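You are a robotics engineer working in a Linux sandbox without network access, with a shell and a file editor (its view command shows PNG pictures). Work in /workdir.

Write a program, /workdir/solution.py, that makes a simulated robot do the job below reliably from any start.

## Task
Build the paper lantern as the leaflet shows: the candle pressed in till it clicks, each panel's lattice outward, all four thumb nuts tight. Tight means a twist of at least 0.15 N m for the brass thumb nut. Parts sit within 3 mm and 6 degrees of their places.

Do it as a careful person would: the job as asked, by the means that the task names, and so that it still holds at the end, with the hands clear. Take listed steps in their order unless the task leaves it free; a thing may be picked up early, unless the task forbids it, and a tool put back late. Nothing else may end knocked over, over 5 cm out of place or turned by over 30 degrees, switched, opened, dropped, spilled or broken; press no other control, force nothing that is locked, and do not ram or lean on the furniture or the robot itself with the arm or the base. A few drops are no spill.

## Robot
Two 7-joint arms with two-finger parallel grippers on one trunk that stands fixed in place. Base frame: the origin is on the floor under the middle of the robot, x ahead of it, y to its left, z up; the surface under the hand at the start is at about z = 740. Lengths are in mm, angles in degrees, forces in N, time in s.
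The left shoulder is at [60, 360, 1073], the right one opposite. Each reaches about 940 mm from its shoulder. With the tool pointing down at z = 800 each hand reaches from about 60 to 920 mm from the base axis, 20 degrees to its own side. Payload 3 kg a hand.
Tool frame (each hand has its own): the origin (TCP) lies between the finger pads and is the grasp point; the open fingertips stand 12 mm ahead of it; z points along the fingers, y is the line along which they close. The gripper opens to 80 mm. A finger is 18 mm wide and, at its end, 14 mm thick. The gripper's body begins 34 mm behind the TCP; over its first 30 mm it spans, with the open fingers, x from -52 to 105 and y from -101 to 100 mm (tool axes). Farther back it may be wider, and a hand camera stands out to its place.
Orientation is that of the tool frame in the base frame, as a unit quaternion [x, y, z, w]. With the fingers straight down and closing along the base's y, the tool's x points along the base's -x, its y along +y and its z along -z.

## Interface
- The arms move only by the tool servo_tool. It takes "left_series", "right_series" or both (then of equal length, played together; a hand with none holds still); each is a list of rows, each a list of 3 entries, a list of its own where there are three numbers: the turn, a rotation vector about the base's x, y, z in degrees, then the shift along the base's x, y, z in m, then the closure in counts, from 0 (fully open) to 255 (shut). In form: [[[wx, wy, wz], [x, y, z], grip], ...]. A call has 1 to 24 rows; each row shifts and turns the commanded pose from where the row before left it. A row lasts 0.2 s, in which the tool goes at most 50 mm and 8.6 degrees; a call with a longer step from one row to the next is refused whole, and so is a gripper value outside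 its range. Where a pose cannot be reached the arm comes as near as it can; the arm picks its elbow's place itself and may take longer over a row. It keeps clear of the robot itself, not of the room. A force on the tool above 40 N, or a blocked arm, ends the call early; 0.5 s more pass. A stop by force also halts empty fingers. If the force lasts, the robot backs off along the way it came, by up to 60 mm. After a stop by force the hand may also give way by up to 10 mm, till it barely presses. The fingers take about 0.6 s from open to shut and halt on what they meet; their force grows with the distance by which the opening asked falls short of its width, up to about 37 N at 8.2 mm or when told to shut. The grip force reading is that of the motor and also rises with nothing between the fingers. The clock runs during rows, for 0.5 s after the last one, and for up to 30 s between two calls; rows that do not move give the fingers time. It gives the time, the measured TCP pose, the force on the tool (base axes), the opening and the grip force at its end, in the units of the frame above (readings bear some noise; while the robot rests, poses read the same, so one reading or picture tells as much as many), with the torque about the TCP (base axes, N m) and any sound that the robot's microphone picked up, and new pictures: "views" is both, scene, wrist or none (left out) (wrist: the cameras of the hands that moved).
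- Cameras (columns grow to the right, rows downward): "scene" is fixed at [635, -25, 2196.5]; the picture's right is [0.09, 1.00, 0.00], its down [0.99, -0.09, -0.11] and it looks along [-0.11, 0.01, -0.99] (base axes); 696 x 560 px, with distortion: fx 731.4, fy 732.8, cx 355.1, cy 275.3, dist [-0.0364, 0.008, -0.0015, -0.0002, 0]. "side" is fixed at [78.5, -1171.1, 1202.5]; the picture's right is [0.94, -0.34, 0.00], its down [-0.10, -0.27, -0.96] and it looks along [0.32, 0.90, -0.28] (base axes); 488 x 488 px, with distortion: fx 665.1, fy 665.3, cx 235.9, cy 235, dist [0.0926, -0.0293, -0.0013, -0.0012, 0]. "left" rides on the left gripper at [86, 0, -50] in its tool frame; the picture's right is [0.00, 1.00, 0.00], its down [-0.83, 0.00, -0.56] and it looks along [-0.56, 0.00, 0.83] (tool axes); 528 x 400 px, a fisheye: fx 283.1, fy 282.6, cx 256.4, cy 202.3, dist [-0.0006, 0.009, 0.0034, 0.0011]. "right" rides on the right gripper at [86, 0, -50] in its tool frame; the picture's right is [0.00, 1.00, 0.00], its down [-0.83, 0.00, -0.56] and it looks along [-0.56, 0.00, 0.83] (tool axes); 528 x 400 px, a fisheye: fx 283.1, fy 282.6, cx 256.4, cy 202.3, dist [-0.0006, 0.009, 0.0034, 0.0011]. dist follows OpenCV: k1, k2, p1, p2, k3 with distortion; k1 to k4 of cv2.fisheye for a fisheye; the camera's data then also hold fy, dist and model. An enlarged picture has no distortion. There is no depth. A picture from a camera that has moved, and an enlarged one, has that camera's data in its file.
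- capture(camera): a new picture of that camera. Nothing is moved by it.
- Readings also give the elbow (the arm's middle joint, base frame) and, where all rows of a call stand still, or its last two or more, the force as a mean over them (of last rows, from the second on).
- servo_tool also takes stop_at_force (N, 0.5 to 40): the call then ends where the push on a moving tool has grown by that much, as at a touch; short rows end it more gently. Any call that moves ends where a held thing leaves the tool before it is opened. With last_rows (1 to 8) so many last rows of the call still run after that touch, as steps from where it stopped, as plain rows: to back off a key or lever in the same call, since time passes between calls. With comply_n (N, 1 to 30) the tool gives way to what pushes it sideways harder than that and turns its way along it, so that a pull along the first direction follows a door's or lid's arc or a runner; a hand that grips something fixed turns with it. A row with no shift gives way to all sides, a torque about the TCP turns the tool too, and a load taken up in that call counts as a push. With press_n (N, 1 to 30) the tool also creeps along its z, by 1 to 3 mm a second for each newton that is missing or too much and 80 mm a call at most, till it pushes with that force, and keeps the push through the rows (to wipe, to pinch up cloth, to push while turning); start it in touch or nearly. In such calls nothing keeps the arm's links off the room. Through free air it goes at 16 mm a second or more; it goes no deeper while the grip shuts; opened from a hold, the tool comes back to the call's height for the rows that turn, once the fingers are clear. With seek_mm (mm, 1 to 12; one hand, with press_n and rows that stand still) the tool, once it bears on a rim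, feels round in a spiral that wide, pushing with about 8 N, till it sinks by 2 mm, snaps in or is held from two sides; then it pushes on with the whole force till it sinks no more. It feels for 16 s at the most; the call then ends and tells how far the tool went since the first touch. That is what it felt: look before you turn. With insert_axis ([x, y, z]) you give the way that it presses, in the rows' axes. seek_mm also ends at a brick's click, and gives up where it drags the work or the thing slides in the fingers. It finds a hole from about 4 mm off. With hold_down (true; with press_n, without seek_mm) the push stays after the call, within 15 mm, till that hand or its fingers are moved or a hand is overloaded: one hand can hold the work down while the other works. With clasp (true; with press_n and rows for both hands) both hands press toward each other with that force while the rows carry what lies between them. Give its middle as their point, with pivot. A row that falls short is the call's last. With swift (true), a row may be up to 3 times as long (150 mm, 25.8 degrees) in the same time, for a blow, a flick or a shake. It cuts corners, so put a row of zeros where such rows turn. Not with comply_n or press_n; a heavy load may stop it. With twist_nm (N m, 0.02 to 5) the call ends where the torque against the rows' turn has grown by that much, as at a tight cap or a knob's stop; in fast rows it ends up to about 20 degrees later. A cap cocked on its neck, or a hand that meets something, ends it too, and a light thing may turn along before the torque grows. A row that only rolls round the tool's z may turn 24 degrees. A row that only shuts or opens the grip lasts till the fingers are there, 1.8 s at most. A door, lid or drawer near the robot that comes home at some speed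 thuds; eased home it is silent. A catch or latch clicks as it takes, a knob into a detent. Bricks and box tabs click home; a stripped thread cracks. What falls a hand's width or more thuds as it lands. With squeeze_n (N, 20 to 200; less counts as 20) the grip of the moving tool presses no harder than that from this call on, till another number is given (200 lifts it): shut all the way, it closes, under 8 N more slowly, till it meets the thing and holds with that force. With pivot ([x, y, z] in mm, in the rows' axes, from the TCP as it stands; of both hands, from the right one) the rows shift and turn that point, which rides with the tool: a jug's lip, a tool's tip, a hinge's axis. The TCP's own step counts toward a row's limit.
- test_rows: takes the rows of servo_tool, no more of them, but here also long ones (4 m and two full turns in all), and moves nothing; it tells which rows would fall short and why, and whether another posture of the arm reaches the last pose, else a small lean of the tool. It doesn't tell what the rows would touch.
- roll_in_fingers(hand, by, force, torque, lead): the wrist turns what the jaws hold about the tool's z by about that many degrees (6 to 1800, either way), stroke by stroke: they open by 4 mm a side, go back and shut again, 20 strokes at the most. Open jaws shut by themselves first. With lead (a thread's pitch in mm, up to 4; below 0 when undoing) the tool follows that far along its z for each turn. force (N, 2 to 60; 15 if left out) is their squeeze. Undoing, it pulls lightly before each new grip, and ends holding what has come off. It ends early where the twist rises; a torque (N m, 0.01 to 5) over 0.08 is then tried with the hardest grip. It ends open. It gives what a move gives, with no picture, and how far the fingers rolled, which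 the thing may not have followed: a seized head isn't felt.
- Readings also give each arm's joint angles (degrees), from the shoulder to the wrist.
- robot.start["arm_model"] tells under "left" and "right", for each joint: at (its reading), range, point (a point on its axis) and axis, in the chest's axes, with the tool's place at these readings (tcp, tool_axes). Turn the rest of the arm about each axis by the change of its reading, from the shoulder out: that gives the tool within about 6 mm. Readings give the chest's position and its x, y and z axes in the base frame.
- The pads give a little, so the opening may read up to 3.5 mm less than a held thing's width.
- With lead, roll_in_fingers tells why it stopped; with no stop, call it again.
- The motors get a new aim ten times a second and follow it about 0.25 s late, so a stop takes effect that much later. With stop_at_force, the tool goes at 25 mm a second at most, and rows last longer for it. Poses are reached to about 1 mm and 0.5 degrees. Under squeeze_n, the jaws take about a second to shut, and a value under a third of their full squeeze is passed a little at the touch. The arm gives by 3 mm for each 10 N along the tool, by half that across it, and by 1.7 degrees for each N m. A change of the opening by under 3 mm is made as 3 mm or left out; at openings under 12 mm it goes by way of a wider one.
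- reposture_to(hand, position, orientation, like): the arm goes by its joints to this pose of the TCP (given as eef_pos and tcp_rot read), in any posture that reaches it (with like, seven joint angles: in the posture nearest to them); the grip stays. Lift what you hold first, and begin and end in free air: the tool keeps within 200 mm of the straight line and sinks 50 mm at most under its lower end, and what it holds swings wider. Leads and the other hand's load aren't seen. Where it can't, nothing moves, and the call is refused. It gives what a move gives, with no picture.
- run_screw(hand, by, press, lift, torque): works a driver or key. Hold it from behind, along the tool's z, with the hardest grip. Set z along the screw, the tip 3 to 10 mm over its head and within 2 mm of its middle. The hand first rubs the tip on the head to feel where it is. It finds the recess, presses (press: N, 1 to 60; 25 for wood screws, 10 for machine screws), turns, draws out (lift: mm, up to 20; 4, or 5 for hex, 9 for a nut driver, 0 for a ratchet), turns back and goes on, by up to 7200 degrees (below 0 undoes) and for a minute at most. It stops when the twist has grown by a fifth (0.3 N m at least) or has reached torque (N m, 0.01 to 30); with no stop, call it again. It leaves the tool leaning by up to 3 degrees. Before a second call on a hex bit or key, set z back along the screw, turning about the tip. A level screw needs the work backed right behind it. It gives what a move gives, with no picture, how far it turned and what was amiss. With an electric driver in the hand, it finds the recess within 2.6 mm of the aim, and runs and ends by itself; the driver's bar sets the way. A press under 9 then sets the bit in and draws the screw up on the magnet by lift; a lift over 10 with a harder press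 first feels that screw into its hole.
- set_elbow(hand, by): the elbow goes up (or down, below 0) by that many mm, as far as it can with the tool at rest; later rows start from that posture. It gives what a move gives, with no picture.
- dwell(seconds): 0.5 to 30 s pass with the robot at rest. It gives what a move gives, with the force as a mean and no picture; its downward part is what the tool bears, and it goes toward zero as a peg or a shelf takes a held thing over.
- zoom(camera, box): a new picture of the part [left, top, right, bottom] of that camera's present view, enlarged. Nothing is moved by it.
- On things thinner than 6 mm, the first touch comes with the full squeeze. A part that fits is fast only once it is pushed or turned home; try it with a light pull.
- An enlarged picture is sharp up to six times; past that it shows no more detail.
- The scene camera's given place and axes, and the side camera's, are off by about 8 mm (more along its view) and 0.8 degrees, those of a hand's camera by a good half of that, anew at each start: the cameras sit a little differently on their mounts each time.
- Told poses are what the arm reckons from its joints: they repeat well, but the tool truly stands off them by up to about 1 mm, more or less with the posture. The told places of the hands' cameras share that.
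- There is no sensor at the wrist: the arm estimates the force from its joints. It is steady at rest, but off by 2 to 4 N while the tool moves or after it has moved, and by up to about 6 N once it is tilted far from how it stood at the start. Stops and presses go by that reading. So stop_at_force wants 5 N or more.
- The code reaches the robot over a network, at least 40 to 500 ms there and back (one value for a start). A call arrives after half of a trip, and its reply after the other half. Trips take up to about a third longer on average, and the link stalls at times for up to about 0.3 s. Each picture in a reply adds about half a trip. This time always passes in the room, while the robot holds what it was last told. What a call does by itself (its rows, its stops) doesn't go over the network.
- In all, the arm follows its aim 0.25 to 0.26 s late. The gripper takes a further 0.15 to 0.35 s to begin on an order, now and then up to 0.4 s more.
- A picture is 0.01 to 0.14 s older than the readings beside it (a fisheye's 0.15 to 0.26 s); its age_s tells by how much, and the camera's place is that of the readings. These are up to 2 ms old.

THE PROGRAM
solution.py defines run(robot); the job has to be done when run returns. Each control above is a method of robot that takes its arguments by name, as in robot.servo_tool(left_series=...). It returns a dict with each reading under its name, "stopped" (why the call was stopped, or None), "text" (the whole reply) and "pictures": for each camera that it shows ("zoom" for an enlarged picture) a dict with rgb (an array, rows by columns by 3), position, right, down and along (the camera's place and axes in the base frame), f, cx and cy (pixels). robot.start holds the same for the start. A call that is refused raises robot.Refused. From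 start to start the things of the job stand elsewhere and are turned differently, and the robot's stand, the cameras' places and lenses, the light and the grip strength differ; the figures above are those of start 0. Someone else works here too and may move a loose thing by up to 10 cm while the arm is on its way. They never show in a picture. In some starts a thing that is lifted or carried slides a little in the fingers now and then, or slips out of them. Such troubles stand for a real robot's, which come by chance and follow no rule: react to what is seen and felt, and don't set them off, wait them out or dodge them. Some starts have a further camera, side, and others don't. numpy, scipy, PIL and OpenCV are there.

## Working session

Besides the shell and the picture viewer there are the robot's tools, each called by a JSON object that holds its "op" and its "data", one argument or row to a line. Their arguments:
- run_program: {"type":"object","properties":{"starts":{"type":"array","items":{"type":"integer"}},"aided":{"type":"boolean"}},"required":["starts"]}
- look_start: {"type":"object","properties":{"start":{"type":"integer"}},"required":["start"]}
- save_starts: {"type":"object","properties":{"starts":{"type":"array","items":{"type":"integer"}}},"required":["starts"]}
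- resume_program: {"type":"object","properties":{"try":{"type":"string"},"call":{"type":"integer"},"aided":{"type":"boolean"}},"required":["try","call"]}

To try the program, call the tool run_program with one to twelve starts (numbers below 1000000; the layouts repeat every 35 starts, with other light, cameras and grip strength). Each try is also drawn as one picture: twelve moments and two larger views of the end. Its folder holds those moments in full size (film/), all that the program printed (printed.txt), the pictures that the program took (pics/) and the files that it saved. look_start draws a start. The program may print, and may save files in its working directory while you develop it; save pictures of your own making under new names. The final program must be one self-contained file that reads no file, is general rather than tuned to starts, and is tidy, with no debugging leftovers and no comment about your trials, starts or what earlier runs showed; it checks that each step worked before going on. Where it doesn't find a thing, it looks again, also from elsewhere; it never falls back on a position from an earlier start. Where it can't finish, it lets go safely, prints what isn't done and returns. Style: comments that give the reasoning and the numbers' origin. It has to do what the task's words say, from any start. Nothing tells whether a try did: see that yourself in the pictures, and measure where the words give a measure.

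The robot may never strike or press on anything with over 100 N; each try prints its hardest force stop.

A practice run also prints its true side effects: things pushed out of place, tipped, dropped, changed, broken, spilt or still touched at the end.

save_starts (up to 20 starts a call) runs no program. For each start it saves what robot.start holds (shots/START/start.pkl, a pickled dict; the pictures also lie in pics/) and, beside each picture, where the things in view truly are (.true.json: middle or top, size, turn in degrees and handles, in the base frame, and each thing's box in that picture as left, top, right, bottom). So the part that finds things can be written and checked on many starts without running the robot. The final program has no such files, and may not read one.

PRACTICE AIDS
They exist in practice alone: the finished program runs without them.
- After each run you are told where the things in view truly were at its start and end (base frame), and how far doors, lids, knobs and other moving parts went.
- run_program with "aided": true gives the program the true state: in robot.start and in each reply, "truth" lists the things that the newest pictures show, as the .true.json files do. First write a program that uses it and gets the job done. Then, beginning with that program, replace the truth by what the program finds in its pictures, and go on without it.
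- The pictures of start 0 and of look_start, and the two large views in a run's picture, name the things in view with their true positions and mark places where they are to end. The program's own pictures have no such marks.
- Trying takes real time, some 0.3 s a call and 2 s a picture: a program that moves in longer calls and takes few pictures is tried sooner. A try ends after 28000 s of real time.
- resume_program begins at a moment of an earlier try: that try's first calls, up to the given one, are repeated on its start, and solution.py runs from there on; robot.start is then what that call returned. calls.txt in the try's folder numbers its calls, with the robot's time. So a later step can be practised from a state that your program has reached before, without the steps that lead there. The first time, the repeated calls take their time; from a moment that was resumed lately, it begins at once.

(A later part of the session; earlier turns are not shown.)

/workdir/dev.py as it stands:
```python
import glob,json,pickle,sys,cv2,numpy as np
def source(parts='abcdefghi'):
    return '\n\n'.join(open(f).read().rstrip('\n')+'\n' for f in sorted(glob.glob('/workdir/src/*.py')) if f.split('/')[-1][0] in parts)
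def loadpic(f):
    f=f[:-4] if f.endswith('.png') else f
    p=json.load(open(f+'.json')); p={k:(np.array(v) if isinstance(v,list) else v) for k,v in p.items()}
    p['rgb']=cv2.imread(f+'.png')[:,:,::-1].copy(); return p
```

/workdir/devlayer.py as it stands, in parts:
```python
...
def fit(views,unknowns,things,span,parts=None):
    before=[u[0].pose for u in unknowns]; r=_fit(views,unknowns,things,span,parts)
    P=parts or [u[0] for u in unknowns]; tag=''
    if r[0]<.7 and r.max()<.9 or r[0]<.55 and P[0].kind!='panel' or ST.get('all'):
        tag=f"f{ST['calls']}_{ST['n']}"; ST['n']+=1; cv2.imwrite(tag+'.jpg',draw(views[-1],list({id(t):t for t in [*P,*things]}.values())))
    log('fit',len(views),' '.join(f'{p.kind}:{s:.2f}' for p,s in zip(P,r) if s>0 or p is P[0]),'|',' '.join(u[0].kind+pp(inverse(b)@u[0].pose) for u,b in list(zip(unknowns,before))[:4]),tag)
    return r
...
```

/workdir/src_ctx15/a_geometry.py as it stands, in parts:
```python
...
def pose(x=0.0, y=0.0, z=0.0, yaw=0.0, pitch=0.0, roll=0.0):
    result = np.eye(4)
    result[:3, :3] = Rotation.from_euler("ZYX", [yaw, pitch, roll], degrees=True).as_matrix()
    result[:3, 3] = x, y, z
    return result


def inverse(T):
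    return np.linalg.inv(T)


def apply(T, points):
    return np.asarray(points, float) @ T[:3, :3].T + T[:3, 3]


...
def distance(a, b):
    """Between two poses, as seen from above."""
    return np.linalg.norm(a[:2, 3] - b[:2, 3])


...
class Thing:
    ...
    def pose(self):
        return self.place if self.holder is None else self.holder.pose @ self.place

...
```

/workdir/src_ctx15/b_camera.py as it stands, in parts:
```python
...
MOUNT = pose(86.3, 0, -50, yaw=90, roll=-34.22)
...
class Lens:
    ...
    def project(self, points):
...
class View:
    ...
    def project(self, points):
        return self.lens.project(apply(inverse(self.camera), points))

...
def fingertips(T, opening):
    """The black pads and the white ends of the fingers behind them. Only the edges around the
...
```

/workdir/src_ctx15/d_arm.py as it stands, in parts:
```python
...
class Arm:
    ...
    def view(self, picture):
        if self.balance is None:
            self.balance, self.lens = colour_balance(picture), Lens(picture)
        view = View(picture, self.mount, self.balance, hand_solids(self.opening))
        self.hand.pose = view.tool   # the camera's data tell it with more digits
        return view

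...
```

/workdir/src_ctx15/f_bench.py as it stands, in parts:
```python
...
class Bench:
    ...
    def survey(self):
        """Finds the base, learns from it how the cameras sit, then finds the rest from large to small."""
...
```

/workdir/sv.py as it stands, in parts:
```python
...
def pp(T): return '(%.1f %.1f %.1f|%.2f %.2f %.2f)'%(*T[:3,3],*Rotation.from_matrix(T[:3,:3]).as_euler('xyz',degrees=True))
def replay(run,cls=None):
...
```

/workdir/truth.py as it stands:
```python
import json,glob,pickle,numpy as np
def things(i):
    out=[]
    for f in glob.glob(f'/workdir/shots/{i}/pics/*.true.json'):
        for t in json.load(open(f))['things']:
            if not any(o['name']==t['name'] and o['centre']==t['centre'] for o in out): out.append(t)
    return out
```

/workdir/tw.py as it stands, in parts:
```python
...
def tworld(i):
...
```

View /workdir/m.png

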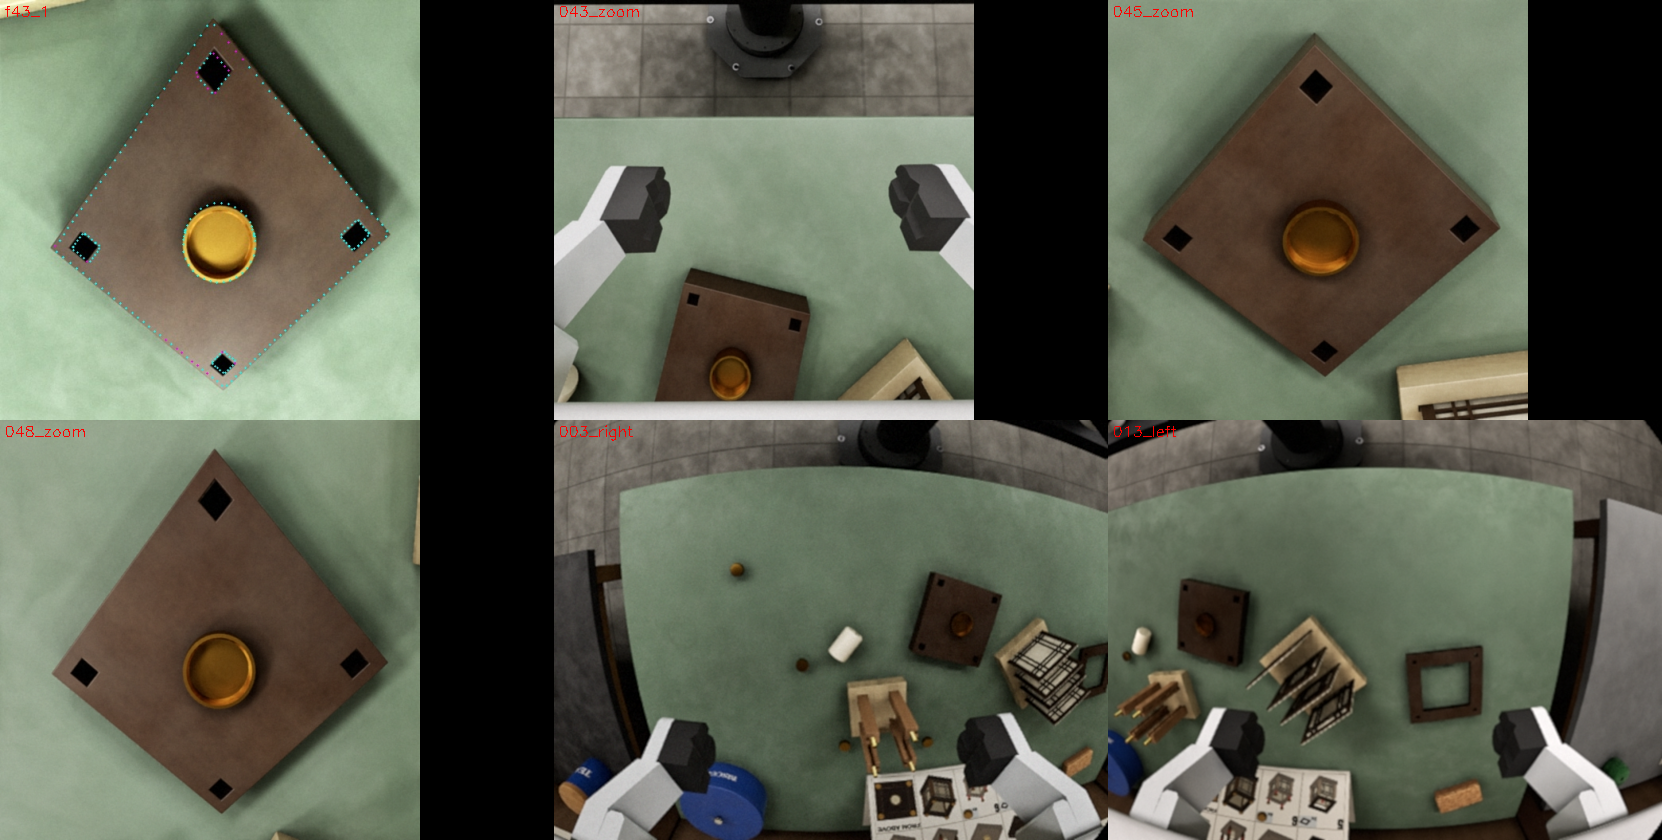

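```bash
cd /workdir && cat sv.py; cat t_sv.py; cat runs/066_start133/pics/043_zoom.json; cat runs/066_start133/printed.txt | tail -40 | cut -c1-250
```

```text
# offline survey replay helper
from tw import *
import tw,sys,os,re,time
np.set_printoptions(precision=2,suppress=True,linewidth=220)
def pp(T): return '(%.1f %.1f %.1f|%.2f %.2f %.2f)'%(*T[:3,3],*Rotation.from_matrix(T[:3,:3]).as_euler('xyz',degrees=True))
def replay(run,cls=None):
    i=int(run.split('start')[1]); fs=[f for f in sorted(glob.glob(f'runs/{run}/pics/*.png'),key=lambda f:int(f.split('/')[-1].split('_')[0])) if '/000_' not in f][:18]
    if run.startswith('027'): fs[4],fs[5]=fs[5],fs[4]; fs[10],fs[11]=fs[11],fs[10]
    class R: start=pickle.load(open(f'shots/{i%35}/start.pkl','rb'))
    b=(cls or Bench)(R); b.out=[]; b.go=lambda *a:None; b.find_again=lambda a,t: b.out.append('AGAIN '+t.kind)
    def nowhere(t): raise Setback('no '+t.kind)
    b.find_anywhere=nowhere
    if int(run[:3])<30: b.look_around=lambda: [b.arms[k//2].look() for k in range(4)]
    for a in b.arms:
        a.look=lambda a=a: a.view(loadpic(fs.pop(0))); a.zoom=lambda *x,a=a: a.view(loadpic(fs.pop(0))); a.open_to=lambda w,a=a: setattr(a,'opening',w+.1)
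    return b
def load_state(f,cls=None,robot=None):
    D=pickle.load(open(f,'rb'))
    class R: start=pickle.load(open('shots/0/start.pkl','rb'))
    b=(cls or Lantern)(robot or R); T=[]
    for k,p,h,ho,fi in D['things']:
        t=Thing(k,p); t.home=h; T.append(t)
    for t,(k,p,h,ho,fi) in zip(T,D['things']):
        t.holder=None if ho is None else (T[ho] if isinstance(ho,int) else [a.hand for a in b.arms if a.name==ho][0])
        if fi: b.fitted.append(t)
    for t,al in zip(T,D.get('aloft',[])): t.aloft=al
    for t in T:
        if t.holder is None: t.home=t.place
    b.way_made=True; b.things=T; b.base=b.of_kind('base')[0]
    for a,(m,bal,aim,cl,lens) in zip(b.arms,D['arms']):
        a.mount.pose=m; a.balance=bal; a.aim=aim; a.hand.pose=aim; a.closure=cl; a.opening=80*(1-cl/255); a.lens=Lens.__new__(Lens); vars(a.lens).update(lens)
    b.clutter,b.table,b.field,b.work_spot,b.panels_sorted=D['clutter'].astype(float),D['table'],D['field'],D['work'],D['sorted']; b.calibrated=b.surveyed=True
    h=np.zeros(GRID.shape[:2]); np.maximum.at(h,cell_at(b.clutter),b.clutter[:,2]-740); b.raise_clutter(D['heights']>0 if 'heights' in D else ndimage.binary_opening(ndimage.maximum_filter(h,3)>0,np.ones((10,10))))
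    return b
def pics_after(run,call):
    "picture files taken after this call, in order"
    C=[l.split() for l in open(f'runs/{run}/calls.txt')]; C=[int(c[0]) for c in C if c and c[-1] in('capture','zoom')]
    fs=[f for f in sorted(glob.glob(f'runs/{run}/pics/*.png'),key=lambda f:int(f.split('/')[-1].split('_')[0])) if '/000_' not in f]
    return [f for c,f in zip(C[::-1],fs[::-1]) if c>call][::-1]
from sv import *
for run in sys.argv[1:]:
    b=replay(run); OUT=b.out; t=time.time(); i=int(run.split('start')[1])
    if not hasattr(tw,'_f'): tw._f,tw._s=tw.fit,tw.search
    def fit2(views,unk,things,span,parts=None):
        r=tw._f(views,unk,things,span,parts); OUT.append(f"{r[0]:.2f}"); return r
    def s2(v,g,o,w):
        for r in tw._s(v,g,o,w): OUT.append(f"[{g[0].kind[:7]} {r:.2f}]"); yield r
    tw.fit,tw.search=fit2,s2
    try: b.survey()
    except (Setback,IndexError) as e: OUT.append('FAIL '+str(e))
    W=tworld(i%35); err=[]
    for t_ in b.things:
        if t_.holder is None: err.append(f"{t_.kind[:6]} {min(np.linalg.norm((t_.middle()-w.middle())[:2]) for w in W if w.kind==t_.kind):.1f}")
    print(run,f'{time.time()-t:.0f}s',*OUT,'\n  ',*err,flush=True)
{"position": [316.9, -1.6, 1123.1], "right": [-0.0022, 1.0, 0.0033], "down": [0.9947, 0.0026, -0.1024], "along": [-0.1024, 0.0031, -0.9947], "f": 345.4, "cx": 264.6, "cy": 94.8, "age_s": 0.209}Setback: the right camera's views don't agree
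Setback: the right camera's views don't agree
Setback: the right camera's views don't agree
Giving up: a step failed again and again
Not done, left to fit: 1 of 1 candle, 4 of 4 posts, 4 of 4 panels, 1 of 1 top frame, 4 of 4 thumb nuts
real 272s cpu 14s sim 301s calls 132
```

```bash
cd /workdir && cat tw.py; cat > t_cal.py <<'E'
from sv import *
run='066_start133'
b=replay(run)
import tw
f0=tw.fit
store=[]
def fit2(views,unk,things,span,parts=None):
    r=f0(views,unk,things,span,parts); 
    if len(views)==5: store.append(views)
    print(len(views),span,r[0].round(2),[pp(inverse(MOUNT)@a.mount.pose) for a in b.arms],pp(b.base.pose)); return r
tw.fit=fit2
try: b.survey()
except Setback as e: print(e)
V=store[-1]; a=b.arms[0]
for v in V: print(pp(v.tool),v.lens.focal,v.lens.middle,v.lens.size)
print('truth',[pp(w.pose) for w in tworld(133%35) if w.kind=='base'])
base0=b.base.pose.copy(); m0=a.mount.pose.copy()
for name,unk in (('all',(4,4,4,1,1,1)),):
  for it in range(3):
    r=f0(V,[(b.base,(5,5,0,0,0,3)),(a.mount,unk,np.eye(4))],b.things,12,[b.base]); print(name,r,pp(inverse(MOUNT)@a.mount.pose),pp(b.base.pose))
for v in V:
    b.base.pose=base0
    r=f0([v],[(b.base,(5,5,5,2,2,3))],b.things,12,[b.base]); print(r,pp(b.base.pose))
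E
python3 t_cal.py
```

```text
from dev import *
exec(source())
from truth import things as _things
def tworld(i):
    W=[]; T=_things(i); 
    for t in T:
        x,y,z=t['centre']; n=t['name']; a=t['yaw']
        if n=='lantern base': W.append(Thing('base',pose(x,y,740,a)))
        if n=='lantern top frame': W.append(Thing('frame',pose(x,y,740,a)))
        if n=='brass thumb nut': W.append(Thing('nut',pose(x,y,740,a)))
        if n=='lantern post': W.append(Thing('post',pose(x,y,768,a)))
        if n=='paper panel': W.append(Thing('panel',pose(x,y,748,a)))
        if n=='candle': W.append(Thing('candle',pose(x,y,758,a+180)@pose(pitch=90)@pose(z=-27.5)))
    for k,n,m in (('post stand','lantern post',0),('panel stand','paper panel',0)):
        P=[t for t in T if t['name']==n]; c=np.mean([t['centre'] for t in P],0)
        W.append(Thing(k,pose(c[0],c[1],740,P[0]['yaw'])))
    return W
def draw(view,things,scale=1):
    im=np.clip(view.rgb,0,255).astype(np.uint8)[:,:,::-1].copy()
    if scale!=1: im=cv2.resize(im,None,fx=scale,fy=scale,interpolation=cv2.INTER_CUBIC)
    for t in things:
        T=t.pose; P=apply(T,np.concatenate([s.edge_points for s in t.solids])); G=np.concatenate([s.edge_tangents for s in t.solids])@T[:3,:3].T
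        e=find_edges(view,P,G,things,0.8)
        if e is None: continue
        uv=(view.project(P[e[0]])+.5)*scale-.5
        for (u,v),w in zip(uv,e[4]): cv2.circle(im,(int(round(u)),int(round(v))),0 if scale*view.lens.focal[0]<700 else 1,(255,255,0) if w>0 else (255,0,255),-1)
    return im
def mkgroup(kind):
    t=Thing(kind,pose(600,0,740)); g=[t]
    if kind=='post stand': g+=[Thing('post',pose(30*i,30*j,28),t) for i,j in CORNERS]
    if kind=='panel stand': g+=[Thing('panel',pose(0,y,8),t) for y in(-60,-20,20,60)]
    if kind=='candle': t.pose=pose(600,0,758,pitch=90)
    return gTraceback (most recent call last):
  File "/workdir/t_cal.py", line 12, in <module>
    try: b.survey()
         ~~~~~~~~^^
  File "<string>", line 1363, in survey
  File "<string>", line 1481, in add
  File "<string>", line 1467, in spot
  File "<string>", line 1445, in measure
  File "/workdir/t_cal.py", line 10, in fit2
    print(len(views),span,r[0].round(2),[pp(inverse(MOUNT)@a.mount.pose) for a in b.arms],pp(b.base.pose)); return r
                                                                                             ^^^^^^^^^^^
AttributeError: 'NoneType' object has no attribute 'pose'
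```

```bash
cd /workdir && sed -i 's/,pp(b.base.pose)); return r/,b.base and pp(b.base.pose)); return r/' t_cal.py && python3 t_cal.py
```

```text
3 8 0.48 ['(0.0 0.0 0.0|0.00 0.00 -0.00)', '(0.0 0.0 0.0|0.00 0.00 -0.00)'] None
3 8 0.86 ['(0.0 0.0 0.0|0.00 0.00 -0.00)', '(0.0 0.0 0.0|0.00 0.00 -0.00)'] None
1 12 1.0 ['(0.0 0.0 0.0|0.00 0.00 -0.00)', '(0.0 5.3 7.5|-0.00 -0.12 0.17)'] (603.5 -42.6 740.0|0.00 0.00 -13.09)
5 12 0.98 ['(0.0 0.0 0.0|0.00 0.00 -0.00)', '(0.5 4.4 7.9|-0.63 -0.40 0.25)'] (615.7 -42.8 740.0|0.00 0.00 -13.47)
1 2 1.0 ['(0.0 0.0 0.0|0.00 0.00 -0.00)', '(0.6 4.4 7.8|-0.63 -0.40 0.25)'] (615.7 -42.8 740.0|0.00 0.00 -13.47)
5 2 0.98 ['(0.0 0.0 0.0|0.00 0.00 -0.00)', '(0.6 4.4 7.8|-0.63 -0.42 0.25)'] (615.7 -42.8 740.0|0.00 0.00 -13.49)
1 2 1.0 ['(0.0 0.0 0.0|0.00 0.00 -0.00)', '(0.6 4.4 7.8|-0.63 -0.42 0.25)'] (615.7 -42.8 740.0|0.00 0.00 -13.49)
1 12 0.89 ['(-0.5 1.0 5.4|-0.00 0.11 -0.16)', '(0.6 4.4 7.8|-0.63 -0.42 0.25)'] (615.7 -42.8 740.0|0.00 0.00 -13.49)
5 12 0.44 ['(-0.2 -1.8 6.8|-1.92 -0.41 -0.69)', '(0.6 4.4 7.8|-0.63 -0.42 0.25)'] (618.3 -43.1 740.0|0.00 0.00 -12.87)
1 2 0.78 ['(-0.3 -2.2 7.4|-1.92 -0.41 -0.69)', '(0.6 4.4 7.8|-0.63 -0.42 0.25)'] (618.3 -43.1 740.0|0.00 0.00 -12.87)
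5 2 0.47 ['(-0.4 -2.1 7.3|-1.89 -0.36 -0.81)', '(0.6 4.4 7.8|-0.63 -0.42 0.25)'] (618.3 -42.8 740.0|0.00 0.00 -12.79)
1 2 0.78 ['(-0.5 -2.2 7.4|-1.89 -0.36 -0.81)', '(0.6 4.4 7.8|-0.63 -0.42 0.25)'] (618.3 -42.8 740.0|0.00 0.00 -12.79)
the right camera's views don't agree
(516.8 -100.4 1120.0|-179.87 -0.29 -150.16) [915.1 915.1] [258.  431.4] [528 528]
(615.7 -43.7 1039.3|-179.72 -0.03 120.01) [595.7 595.7] [262.  540.9] [528 528]
(638.0 -30.3 1039.2|179.85 -0.09 -150.35) [575.9 575.9] [263.5 547.1] [528 528]
(615.1 -43.0 1039.5|179.69 0.02 -60.32) [600.6 600.6] [266.4 540.1] [528 528]
(615.3 -44.2 1049.0|179.98 0.31 29.70) [612.9 612.9] [266.6 552.6] [528 528]
truth ['(617.0 -43.0 740.0|0.00 0.00 -14.00)']
all [0.98] (-4.6 4.7 14.0|-0.46 0.01 0.38) (617.1 -43.7 740.0|0.00 0.00 -13.50)
all [0.98] (-4.8 4.7 14.0|-0.46 0.03 0.42) (617.1 -43.7 740.0|0.00 0.00 -13.52)
all [0.98] (-4.8 4.7 14.0|-0.46 0.03 0.42) (617.1 -43.7 740.0|0.00 0.00 -13.52)
[0.99] (617.2 -43.6 739.6|-0.09 0.12 -13.51)
[0.98] (616.9 -43.6 740.1|0.08 0.04 -13.48)
[0.98] (617.0 -43.7 739.9|-0.05 0.17 -13.51)
[0.98] (617.2 -43.7 740.2|0.13 -0.06 -13.53)
[0.98] (617.1 -43.8 740.2|0.02 -0.10 -13.55)
```

```bash
cd /workdir && cat >> t_cal.py <<'E'
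v=a.own_view; good=a.mount.pose.copy()
ims=[]
from tw import draw as dr
def drw(v,t):
    im=np.clip(v.rgb,0,255).astype(np.uint8)[:,:,::-1].copy()
    im=cv2.resize(im,None,fx=2,fy=2)
    for u,w in (v.project(apply(t.pose,t.edge_points))+.5)*2-.5: cv2.circle(im,(int(u),int(w)),1,(0,0,255),-1)
    return im[250:600]
for m in (m0,good):
    a.mount.pose=m; ims.append(drw(v,a.tips))
    print(f0([v],[(a.mount,(4,4,4,0,0,0),np.eye(4))],[],2,[a.tips]),pp(inverse(MOUNT)@a.mount.pose))
cv2.imwrite('m.png',np.vstack(ims))
E
python3 t_cal.py | tail -2; grep -h ' mount ' runs/0[56]*_start*/log.txt | awk '{print $4,$5,$6}' | tr -d '(' | tr '|' ' ' | awk '{print $1,$2,$3}' | sort -u | python3 -c "
import sys,numpy as np
A=np.array([[float(x) for x in l.split()] for l in sys.stdin]); print(len(A),A.mean(0),A.std(0),A.min(0),A.max(0)); print(np.sort(A[:,2]))"
```

```text
[0.89] (-0.5 1.0 5.4|-0.00 0.11 -0.16)
[1.] (-4.6 3.7 14.8|-0.46 0.03 0.42)
96 [ 0.70520833 -0.028125   -0.63541667] [2.98172803 2.6556427  5.47498058] [ -7.4  -5.9 -11.6] [ 6.6  4.9 11.9]
[-11.6 -11.5 -11.2 -11.2 -11.1 -10.3  -9.   -8.9  -8.6  -8.6  -7.7  -7.6
  -7.5  -7.3  -5.8  -5.7  -5.6  -5.6  -5.2  -5.2  -4.9  -4.9  -4.5  -4.1
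  -4.   -3.9  -3.9  -3.6  -3.4  -3.3  -3.   -2.9  -2.9  -2.6  -2.1  -1.9
  -1.8  -1.8  -1.8  -1.6  -1.4  -1.3  -1.2  -1.1  -1.   -0.9  -0.7  -0.6
  -0.6  -0.3   0.    0.    0.2   0.2   0.2   0.4   0.4   0.4   0.4   0.7
   0.7   0.8   1.    1.1   1.2   1.4   2.    2.1   2.2   2.5   2.5   2.6
   2.7   2.8   3.1   3.2   3.2   3.7   4.3   4.4   4.7   4.9   5.1   5.2
   5.2   5.9   6.6   7.8   8.    8.8   9.2  10.2  10.3  10.8  11.2  11.9]
```

View /workdir/m.png

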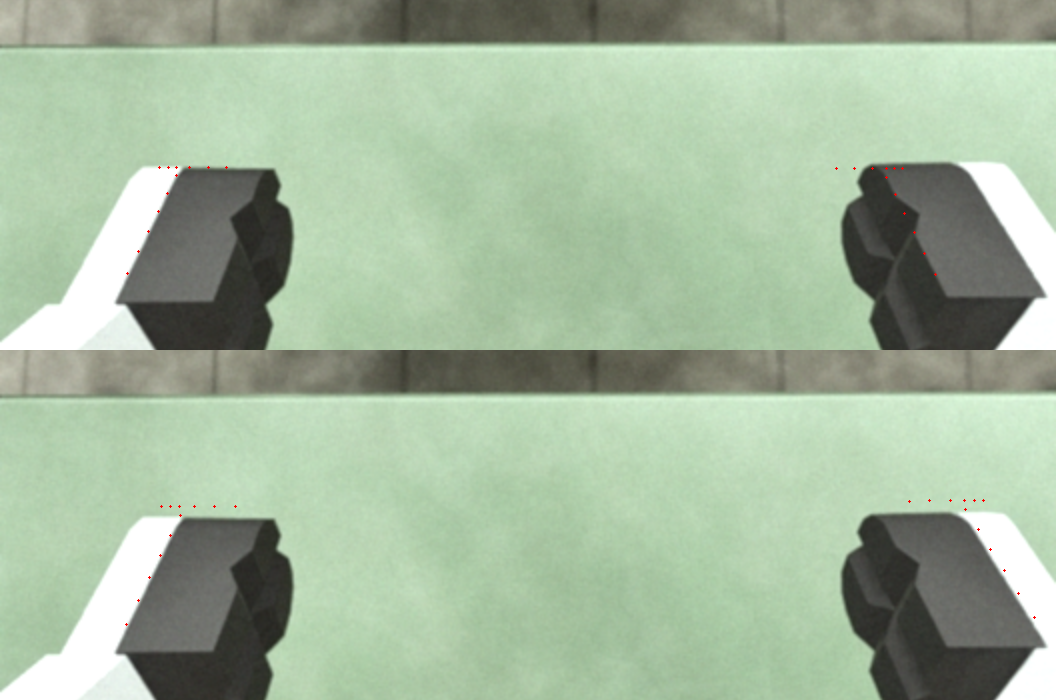

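```bash
cd /workdir && cat ed.py; cat > t_tips.py <<'E'
from sv import *
import tw
from itertools import product
rng=np.random.default_rng(0)
runs=[r.split('/')[1] for r in sorted(glob.glob('runs/06[26]_start*'))]
bad0=bad1=n=0
for run in runs:
    fs=[f for f in sorted(glob.glob(f'runs/{run}/pics/*.png'),key=lambda f:int(f.split('/')[-1].split('_')[0])) if '/000_' not in f][:18]
    b=replay(run)
    for a,f0,f in ((b.arms[0],fs[0],fs[12]),(b.arms[1],fs[3],fs[6])):
        a.opening=70.1; a.view(loadpic(f0)); v=a.view(loadpic(f)); tips=fingertips(v.tool,70.1); v.screens=[]
        def one(start):
            a.mount.pose=start; s=fit([v],[(a.mount,(4,4,4,0,0,1),np.eye(4))],[],12,[tips])[0]; return s,a.mount.pose
        def multi(start):
            return max((one(start@pose(x,0,z)) for x,z in product((0,-6,6),(0,-12,12))),key=lambda t:t[0])
        t=time.time(); s,ref=multi(MOUNT); t=time.time()-t
        out=[]
        for k in range(6):
            st=ref@pose(*(rng.uniform(-1,1,3)*(10,10,22)))
            (s0,p0),(s1,p1)=one(st),multi(st); n+=1
            d0,d1=distance(p0,ref),distance(p1,ref); bad0+=d0>1.5; bad1+=d1>1.5
            if d1>1.5: out.append(f'{s1:.2f}/{d1:.1f}')
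        print(run,a.name,f'{s:.2f} {t:.1f}s',pp(inverse(MOUNT)@ref),*out,flush=True)
print(n,bad0,bad1)
E
python3 t_tips.py
```

```text
def sub(f,a,b,n=1):
    import glob
    f=glob.glob(f'/workdir/src/{f}*.py')[0] if len(f)==1 else f
    s=open(f).read(); assert s.count(a)>=1,(f,a); assert n==0 or s.count(a)==1,('twice',f,a); open(f,'w').write(s.replace(a,b))
def cut(f,start,end,new):
    "replace from start up to (not incl.) end"
    import glob
    f=glob.glob(f'/workdir/src/{f}*.py')[0] if len(f)==1 else f
    s=open(f).read(); assert s.count(start)==1,(f,start,s.count(start)); i=s.index(start); j=len(s) if end is None else s.index(end,i+1)
    open(f,'w').write(s[:i]+new+s[j:])
062_start110 right 1.00 0.2s (0.5 -0.2 4.3|-0.00 0.07 -0.11)
062_start110 left 1.00 0.2s (6.1 0.3 0.0|-0.00 -0.02 0.03)
062_start111 right 1.00 0.2s (0.1 -0.9 9.0|-0.00 0.00 -0.00)
062_start111 left 1.00 0.2s (-0.8 -2.3 -5.0|-0.00 0.02 -0.03)
062_start112 right 1.00 0.2s (-0.5 -6.2 -5.7|-0.00 -0.09 0.13)
062_start112 left 1.00 0.2s (2.3 4.6 -9.5|-0.00 0.17 -0.24)
062_start113 right 1.00 0.2s (-8.0 2.1 -0.7|-0.00 0.16 -0.23)
062_start113 left 1.00 0.1s (-3.6 -2.0 3.7|-0.00 -0.21 0.31)
062_start114 right 1.00 0.2s (2.5 2.5 1.3|-0.00 0.18 -0.27)
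062_start114 left 1.00 0.1s (7.5 -4.7 -0.9|-0.00 -0.12 0.18)
062_start115 right 1.00 0.2s (-5.0 -0.3 0.5|-0.00 0.16 -0.24)
062_start115 left 1.00 0.2s (0.7 3.2 -3.1|-0.00 -0.30 0.45)
062_start116 right 1.00 0.2s (0.1 0.0 -0.0|-0.00 -0.37 0.55)
062_start116 left 1.00 0.2s (0.4 5.8 9.6|-0.00 -0.12 0.18)
062_start117 right 1.00 0.2s (-1.0 -0.1 -7.8|-0.00 -0.03 0.05)
062_start117 left 1.00 0.3s (3.4 -5.2 3.3|-0.00 0.24 -0.35)
062_start118 right 1.00 0.2s (-3.2 0.7 7.7|-0.00 0.24 -0.36)
062_start118 left 1.00 0.2s (-5.2 -1.5 0.4|-0.00 0.31 -0.45)
062_start119 right 1.00 0.2s (-1.2 3.8 -1.5|-0.00 -0.08 0.12)
062_start119 left 1.00 0.2s (-2.3 -0.9 -0.2|-0.00 0.18 -0.27)
062_start120 right 1.00 0.2s (2.8 0.8 -3.0|-0.00 -0.16 0.24)
062_start120 left 1.00 0.2s (5.9 1.5 -4.4|-0.00 -0.39 0.57)
062_start121 right 1.00 0.2s (0.3 -1.0 11.6|-0.00 -0.08 0.12) 0.83/9.9
062_start121 left 1.00 0.2s (1.5 3.4 -5.4|-0.00 0.38 -0.56)
066_start122 right 1.00 0.2s (3.4 -3.0 -7.7|-0.00 -0.06 0.09)
066_start122 left 1.00 0.2s (1.2 0.1 -1.7|-0.00 0.45 -0.67)
066_start123 right 1.00 0.2s (-1.2 -1.8 1.9|-0.00 -0.08 0.12)
066_start123 left 1.00 0.2s (1.0 -1.7 4.1|-0.00 -0.22 0.33)
066_start124 right 1.00 0.2s (-0.2 1.5 -4.6|-0.00 -0.35 0.51)
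066_start124 left 1.00 0.2s (2.6 -1.6 -11.7|-0.00 -0.07 0.11)
066_start125 right 1.00 0.2s (0.7 -3.1 -5.9|-0.00 0.25 -0.37)
066_start125 left 1.00 0.2s (-4.7 5.4 -5.1|-0.00 0.20 -0.29)
066_start126 right 1.00 0.2s (1.8 3.8 3.7|-0.00 0.32 -0.48)
066_start126 left 1.00 0.2s (-0.5 -0.4 -4.1|-0.00 -0.10 0.15)
066_start127 right 1.00 0.2s (1.0 -1.1 -1.6|-0.01 0.69 -1.02)
066_start127 left 1.00 0.2s (-1.6 0.6 0.2|-0.00 -0.09 0.13)
066_start128 right 1.00 0.2s (0.2 5.3 2.3|-0.00 0.10 -0.14)
066_start128 left 1.00 0.2s (3.3 -5.4 5.3|-0.00 0.09 -0.14)
066_start129 right 1.00 0.2s (2.6 0.1 4.6|-0.00 -0.53 0.78)
066_start129 left 1.00 0.2s (4.3 3.4 -3.9|-0.00 -0.09 0.14)
066_start130 right 1.00 0.2s (-2.5 -1.1 -1.9|-0.00 0.40 -0.59)
066_start130 left 1.00 0.1s (1.9 0.3 -3.0|-0.00 0.01 -0.01)
066_start131 right 1.00 0.1s (0.6 -2.8 -2.1|-0.00 0.53 -0.78) 0.89/10.5
066_start131 left 1.00 0.2s (-1.2 -0.5 -11.5|-0.00 -0.19 0.27) 0.89/10.8
066_start132 right 1.00 0.2s (-2.6 4.1 0.1|-0.00 0.35 -0.51)
066_start132 left 1.00 0.2s (-5.3 0.5 10.8|-0.00 0.05 -0.07)
066_start133 right 1.00 0.2s (-4.1 4.3 14.5|-0.00 -0.30 0.44) 0.89/9.1 0.83/9.2
066_start133 left 1.00 0.2s (0.0 5.3 7.5|-0.00 -0.12 0.17)
288 101 5
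```

```bash
cd /workdir && cat lg.sh; grep -n -E "slip|!!|STOP|look_for|identify|> fit_nut|lost|> grasp|> put|hunt" runs/066_start126/log.txt | tail -70 | cut -c1-200
```

```text
#!/bin/bash
# lg.sh RUN [regex] : compact log
grep -E "${2:-!!|> fit_|plan|identify|> look_for|tip_up|move_aside|stand_|STOP|gauge_load|sink_to|line_up}" runs/$1/log.txt | sed 's/  */ /g' | cut -c1-${3:-170}
390: 396    750   > grasp  left frame(667.0 400.5 740.0|-34.8 0.0 0.0) grip(0.0 62.0 15.5|180.0 0.0 180.0)c0.0
397: 402    759   > put  left frame(667.8 400.8 763.9|-35.0 -0.6 -0.1) seat(464.1 52.5 900.0|-36.7 0.0 0.0)
409: 414    779 > fit_nut 
412: 419    798   > grasp  right nut(486.6 -333.2 740.0|2.8 0.0 0.0) grip(0.0 0.0 18.5|-165.0 0.0 -180.0)c0.1
418: 424    806   > put  right nut(487.5 -333.3 763.1|2.9 -0.1 -0.3) seat(452.4 137.2 914.0|83.3 0.0 0.0)
420: 425    809       STOP stopped in row 9 (right hand): the held thing left the tool; the commanded pose is now the measured one heard thud
421: 425    809       !! lower the right arm was stopped on its way: stopped in row 9 (right hand): the held thing left the tool; the commanded pose is now the measured one
422: 425    809     !! put the nut has slipped from the fingers
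423: 427    812 > look_for  nut(481.4 -253.6 0.0|0.0 0.0 0.0)
425: 433    821   hunt   nut(495.7 -472.7 744.1|4.1 -14.5 -2.7) (0.0 0.0 0.0|0.0 0.0 0.0)  True => 0.94
426: 433    821   hunt   nut(495.4 -470.4 762.6|-103.4 -10.6 175.5) (0.0 0.0 0.0|0.0 0.0 180.0)  True => 0.87
427: 433    821   hunt   nut(503.8 -472.2 753.3|-45.1 88.1 132.7) (0.0 0.0 0.0|0.0 90.0 0.0)  True => 1.16
428: 433    821   > identify  nut(503.8 -472.2 753.3|-45.1 88.1 132.7)
429: 440    839     hunt   nut(498.1 -477.1 740.0|171.1 0.0 0.0) (0.0 0.0 0.0|0.0 0.0 0.0)  False => 2.84
431: 440    839     hunt   nut(497.8 -477.1 757.0|6.6 0.0 180.0) (0.0 0.0 0.0|0.0 0.0 180.0)  False => 2.86
433: 440    839     hunt   nut(506.1 -474.9 752.1|-158.9 90.0 0.0) (0.0 0.0 0.0|0.0 90.0 0.0)  False => 2.71
435: 440    839   identify => True
436: 440    839 look_for => True
438: 440    839 > fit_nut 
444: 450    881   > grasp  right nut(671.3 -377.7 740.0|-6.2 0.0 0.0) grip(0.0 0.0 18.5|-135.0 0.0 -180.0)c0.1
450: 456    889   > put  right nut(672.0 -377.6 762.9|-6.5 0.4 -0.1) seat(452.4 137.2 914.0|83.3 0.0 0.0)
481: 506   1089 > fit_nut 
484: 510   1101   > grasp  right nut(638.3 -172.9 740.0|-0.0 0.0 0.0) grip(0.0 0.0 18.5|-165.0 0.0 -180.0)c0.1
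490: 517   1111   > put  right nut(639.1 -173.6 763.8|0.2 0.2 0.0) seat(380.9 41.5 914.0|83.4 0.0 0.0)
521: 564   1308 > fit_nut 
524: 568   1315   > grasp  right nut(545.1 -109.2 740.0|8.2 0.0 0.0) grip(0.0 0.0 18.5|-60.0 0.0 180.0)c0.1
530: 574   1324   > put  right nut(544.5 -108.4 763.6|8.2 -0.1 -0.0) seat(475.4 -32.5 914.0|-37.8 0.0 0.0)
561: 624   1522 > fit_nut 
562: 624   1522   !! plan no grip takes the nut to its place
566: 628   1539     > grasp  right nut(495.7 -477.9 757.0|0.5 0.0 180.0) grip(-2.1 3.4 1.0|122.0 -32.0 0.0)c1.6
573: 634   1548     > put  right nut(497.2 -476.0 780.5|1.0 -0.2 179.9) seat(496.6 -479.1 755.1|-53.0 31.2 104.1)
580: 640   1564 > look_for  nut(488.6 -484.1 0.0|0.0 0.0 0.0)
581: 646   1575   hunt   nut(487.3 -476.1 740.4|-101.9 0.9 0.8) (0.0 0.0 0.0|0.0 0.0 0.0)  True => 1.67
582: 646   1575   hunt   nut(487.9 -476.4 760.2|-6.5 5.8 178.3) (0.0 0.0 0.0|0.0 0.0 180.0)  True => 1.64
583: 646   1575   hunt   nut(496.5 -473.0 753.2|-39.6 79.3 111.2) (0.0 0.0 0.0|0.0 90.0 0.0)  True => 1.86
584: 646   1575   > identify  nut(496.5 -473.0 753.2|-39.6 79.3 111.2)
585: 652   1592     hunt   nut(487.8 -476.4 740.0|-106.9 0.0 0.0) (0.0 0.0 0.0|0.0 0.0 0.0)  False => 2.14
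587: 652   1592     hunt   nut(488.4 -475.6 757.0|-21.7 0.0 180.0) (0.0 0.0 0.0|0.0 0.0 180.0)  False => 2.20
589: 652   1592     hunt   nut(495.2 -470.8 752.1|-140.9 90.0 0.0) (0.0 0.0 0.0|0.0 90.0 0.0)  False => 2.41
591: 652   1592   identify => True
592: 652   1592 look_for => True
594: 652   1592 > fit_nut 
595: 652   1592   !! plan no grip takes the nut to its place
599: 656   1602     > grasp  right nut(496.3 -472.8 752.1|-153.3 90.0 0.0) grip(-3.9 0.0 14.5|-0.0 -58.0 180.0)c1.6
605: 661   1610     > put  right nut(497.3 -472.4 776.0|-120.2 89.8 32.8) seat(494.3 -475.4 741.7|-149.8 12.0 0.0)
607: 662   1615         STOP stopped in row 20 (right hand): the held thing left the tool; the commanded pose is now the measured one heard thud
608: 663   1620         STOP None heard thud, thud
613: 666   1628         !! lower the nut has slipped from the fingers
614: 668   1633 > look_for  nut(492.9 -477.0 0.0|0.0 0.0 0.0)
615: 674   1644   hunt   nut(423.3 -677.0 792.0|-51.0 -4.1 -4.3) (0.0 0.0 0.0|0.0 0.0 0.0)  True => 0.03
616: 674   1644   hunt   nut(421.4 -681.3 806.3|-159.2 -0.3 -178.1) (0.0 0.0 0.0|0.0 0.0 180.0)  True => 0.00
617: 674   1644   hunt   nut(431.0 -676.5 796.7|19.5 75.5 178.5) (0.0 0.0 0.0|0.0 90.0 0.0)  True => 0.04
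618: 682   1662   hunt   nut(837.4 -520.9 766.3|-93.2 0.7 0.0) (0.0 0.0 0.0|0.0 0.0 0.0)  True => -0.03
619: 682   1662   hunt   nut(837.2 -529.2 787.4|94.7 0.2 179.4) (0.0 0.0 0.0|0.0 0.0 180.0)  True => -0.03
620: 682   1662   hunt   nut(840.3 -518.5 777.2|-52.6 89.7 57.0) (0.0 0.0 0.0|0.0 90.0 0.0)  True => -0.02
621: 695   1689   hunt   nut(459.9 82.9 870.1|-176.0 -29.3 -3.8) (0.0 0.0 0.0|0.0 0.0 0.0)  True => 0.33
622: 695   1689   hunt   nut(464.1 84.2 889.7|98.7 -0.9 -159.4) (0.0 0.0 0.0|0.0 0.0 180.0)  True => 0.30
623: 695   1689   hunt   nut(470.7 83.4 878.5|-1.6 81.0 -174.6) (0.0 0.0 0.0|0.0 90.0 0.0)  True => 0.40
624: 695   1689   > identify  nut(470.7 83.4 878.5|-1.6 81.0 -174.6)
625: 701   1709     hunt   nut(473.0 86.2 740.0|153.6 0.0 0.0) (0.0 0.0 0.0|0.0 0.0 0.0)  False => 0.00
627: 701   1709     hunt   nut(473.0 86.2 757.0|153.6 0.0 180.0) (0.0 0.0 0.0|0.0 0.0 180.0)  False => 0.00
629: 701   1709     hunt   nut(480.6 82.4 752.1|153.6 90.0 0.0) (0.0 0.0 0.0|0.0 90.0 0.0)  False => 0.00
631: 701   1709     hunt   nut(465.3 64.5 790.9|55.2 -4.7 -15.0) (0.0 0.0 0.0|0.0 0.0 0.0)  True => 0.27
633: 701   1709     hunt   nut(466.4 61.7 801.9|168.9 -2.4 178.5) (0.0 0.0 0.0|0.0 0.0 180.0)  True => 0.29
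635: 701   1709     hunt   nut(454.0 77.2 803.4|134.2 74.4 -174.7) (0.0 0.0 0.0|0.0 90.0 0.0)  True => 0.26
637: 701   1709   identify => False
638: 701   1709   hunt   nut(804.0 210.5 740.9|-160.9 0.2 -2.1) (0.0 0.0 0.0|0.0 0.0 0.0)  True => 0.18
639: 701   1709   hunt   nut(804.8 213.5 757.2|-162.9 -0.2 179.9) (0.0 0.0 0.0|0.0 0.0 180.0)  True => 0.22
640: 701   1709   hunt   nut(805.3 218.3 752.3|-88.0 89.3 20.4) (0.0 0.0 0.0|0.0 90.0 0.0)  True => 0.18
641: 701   1709 look_for => False
```

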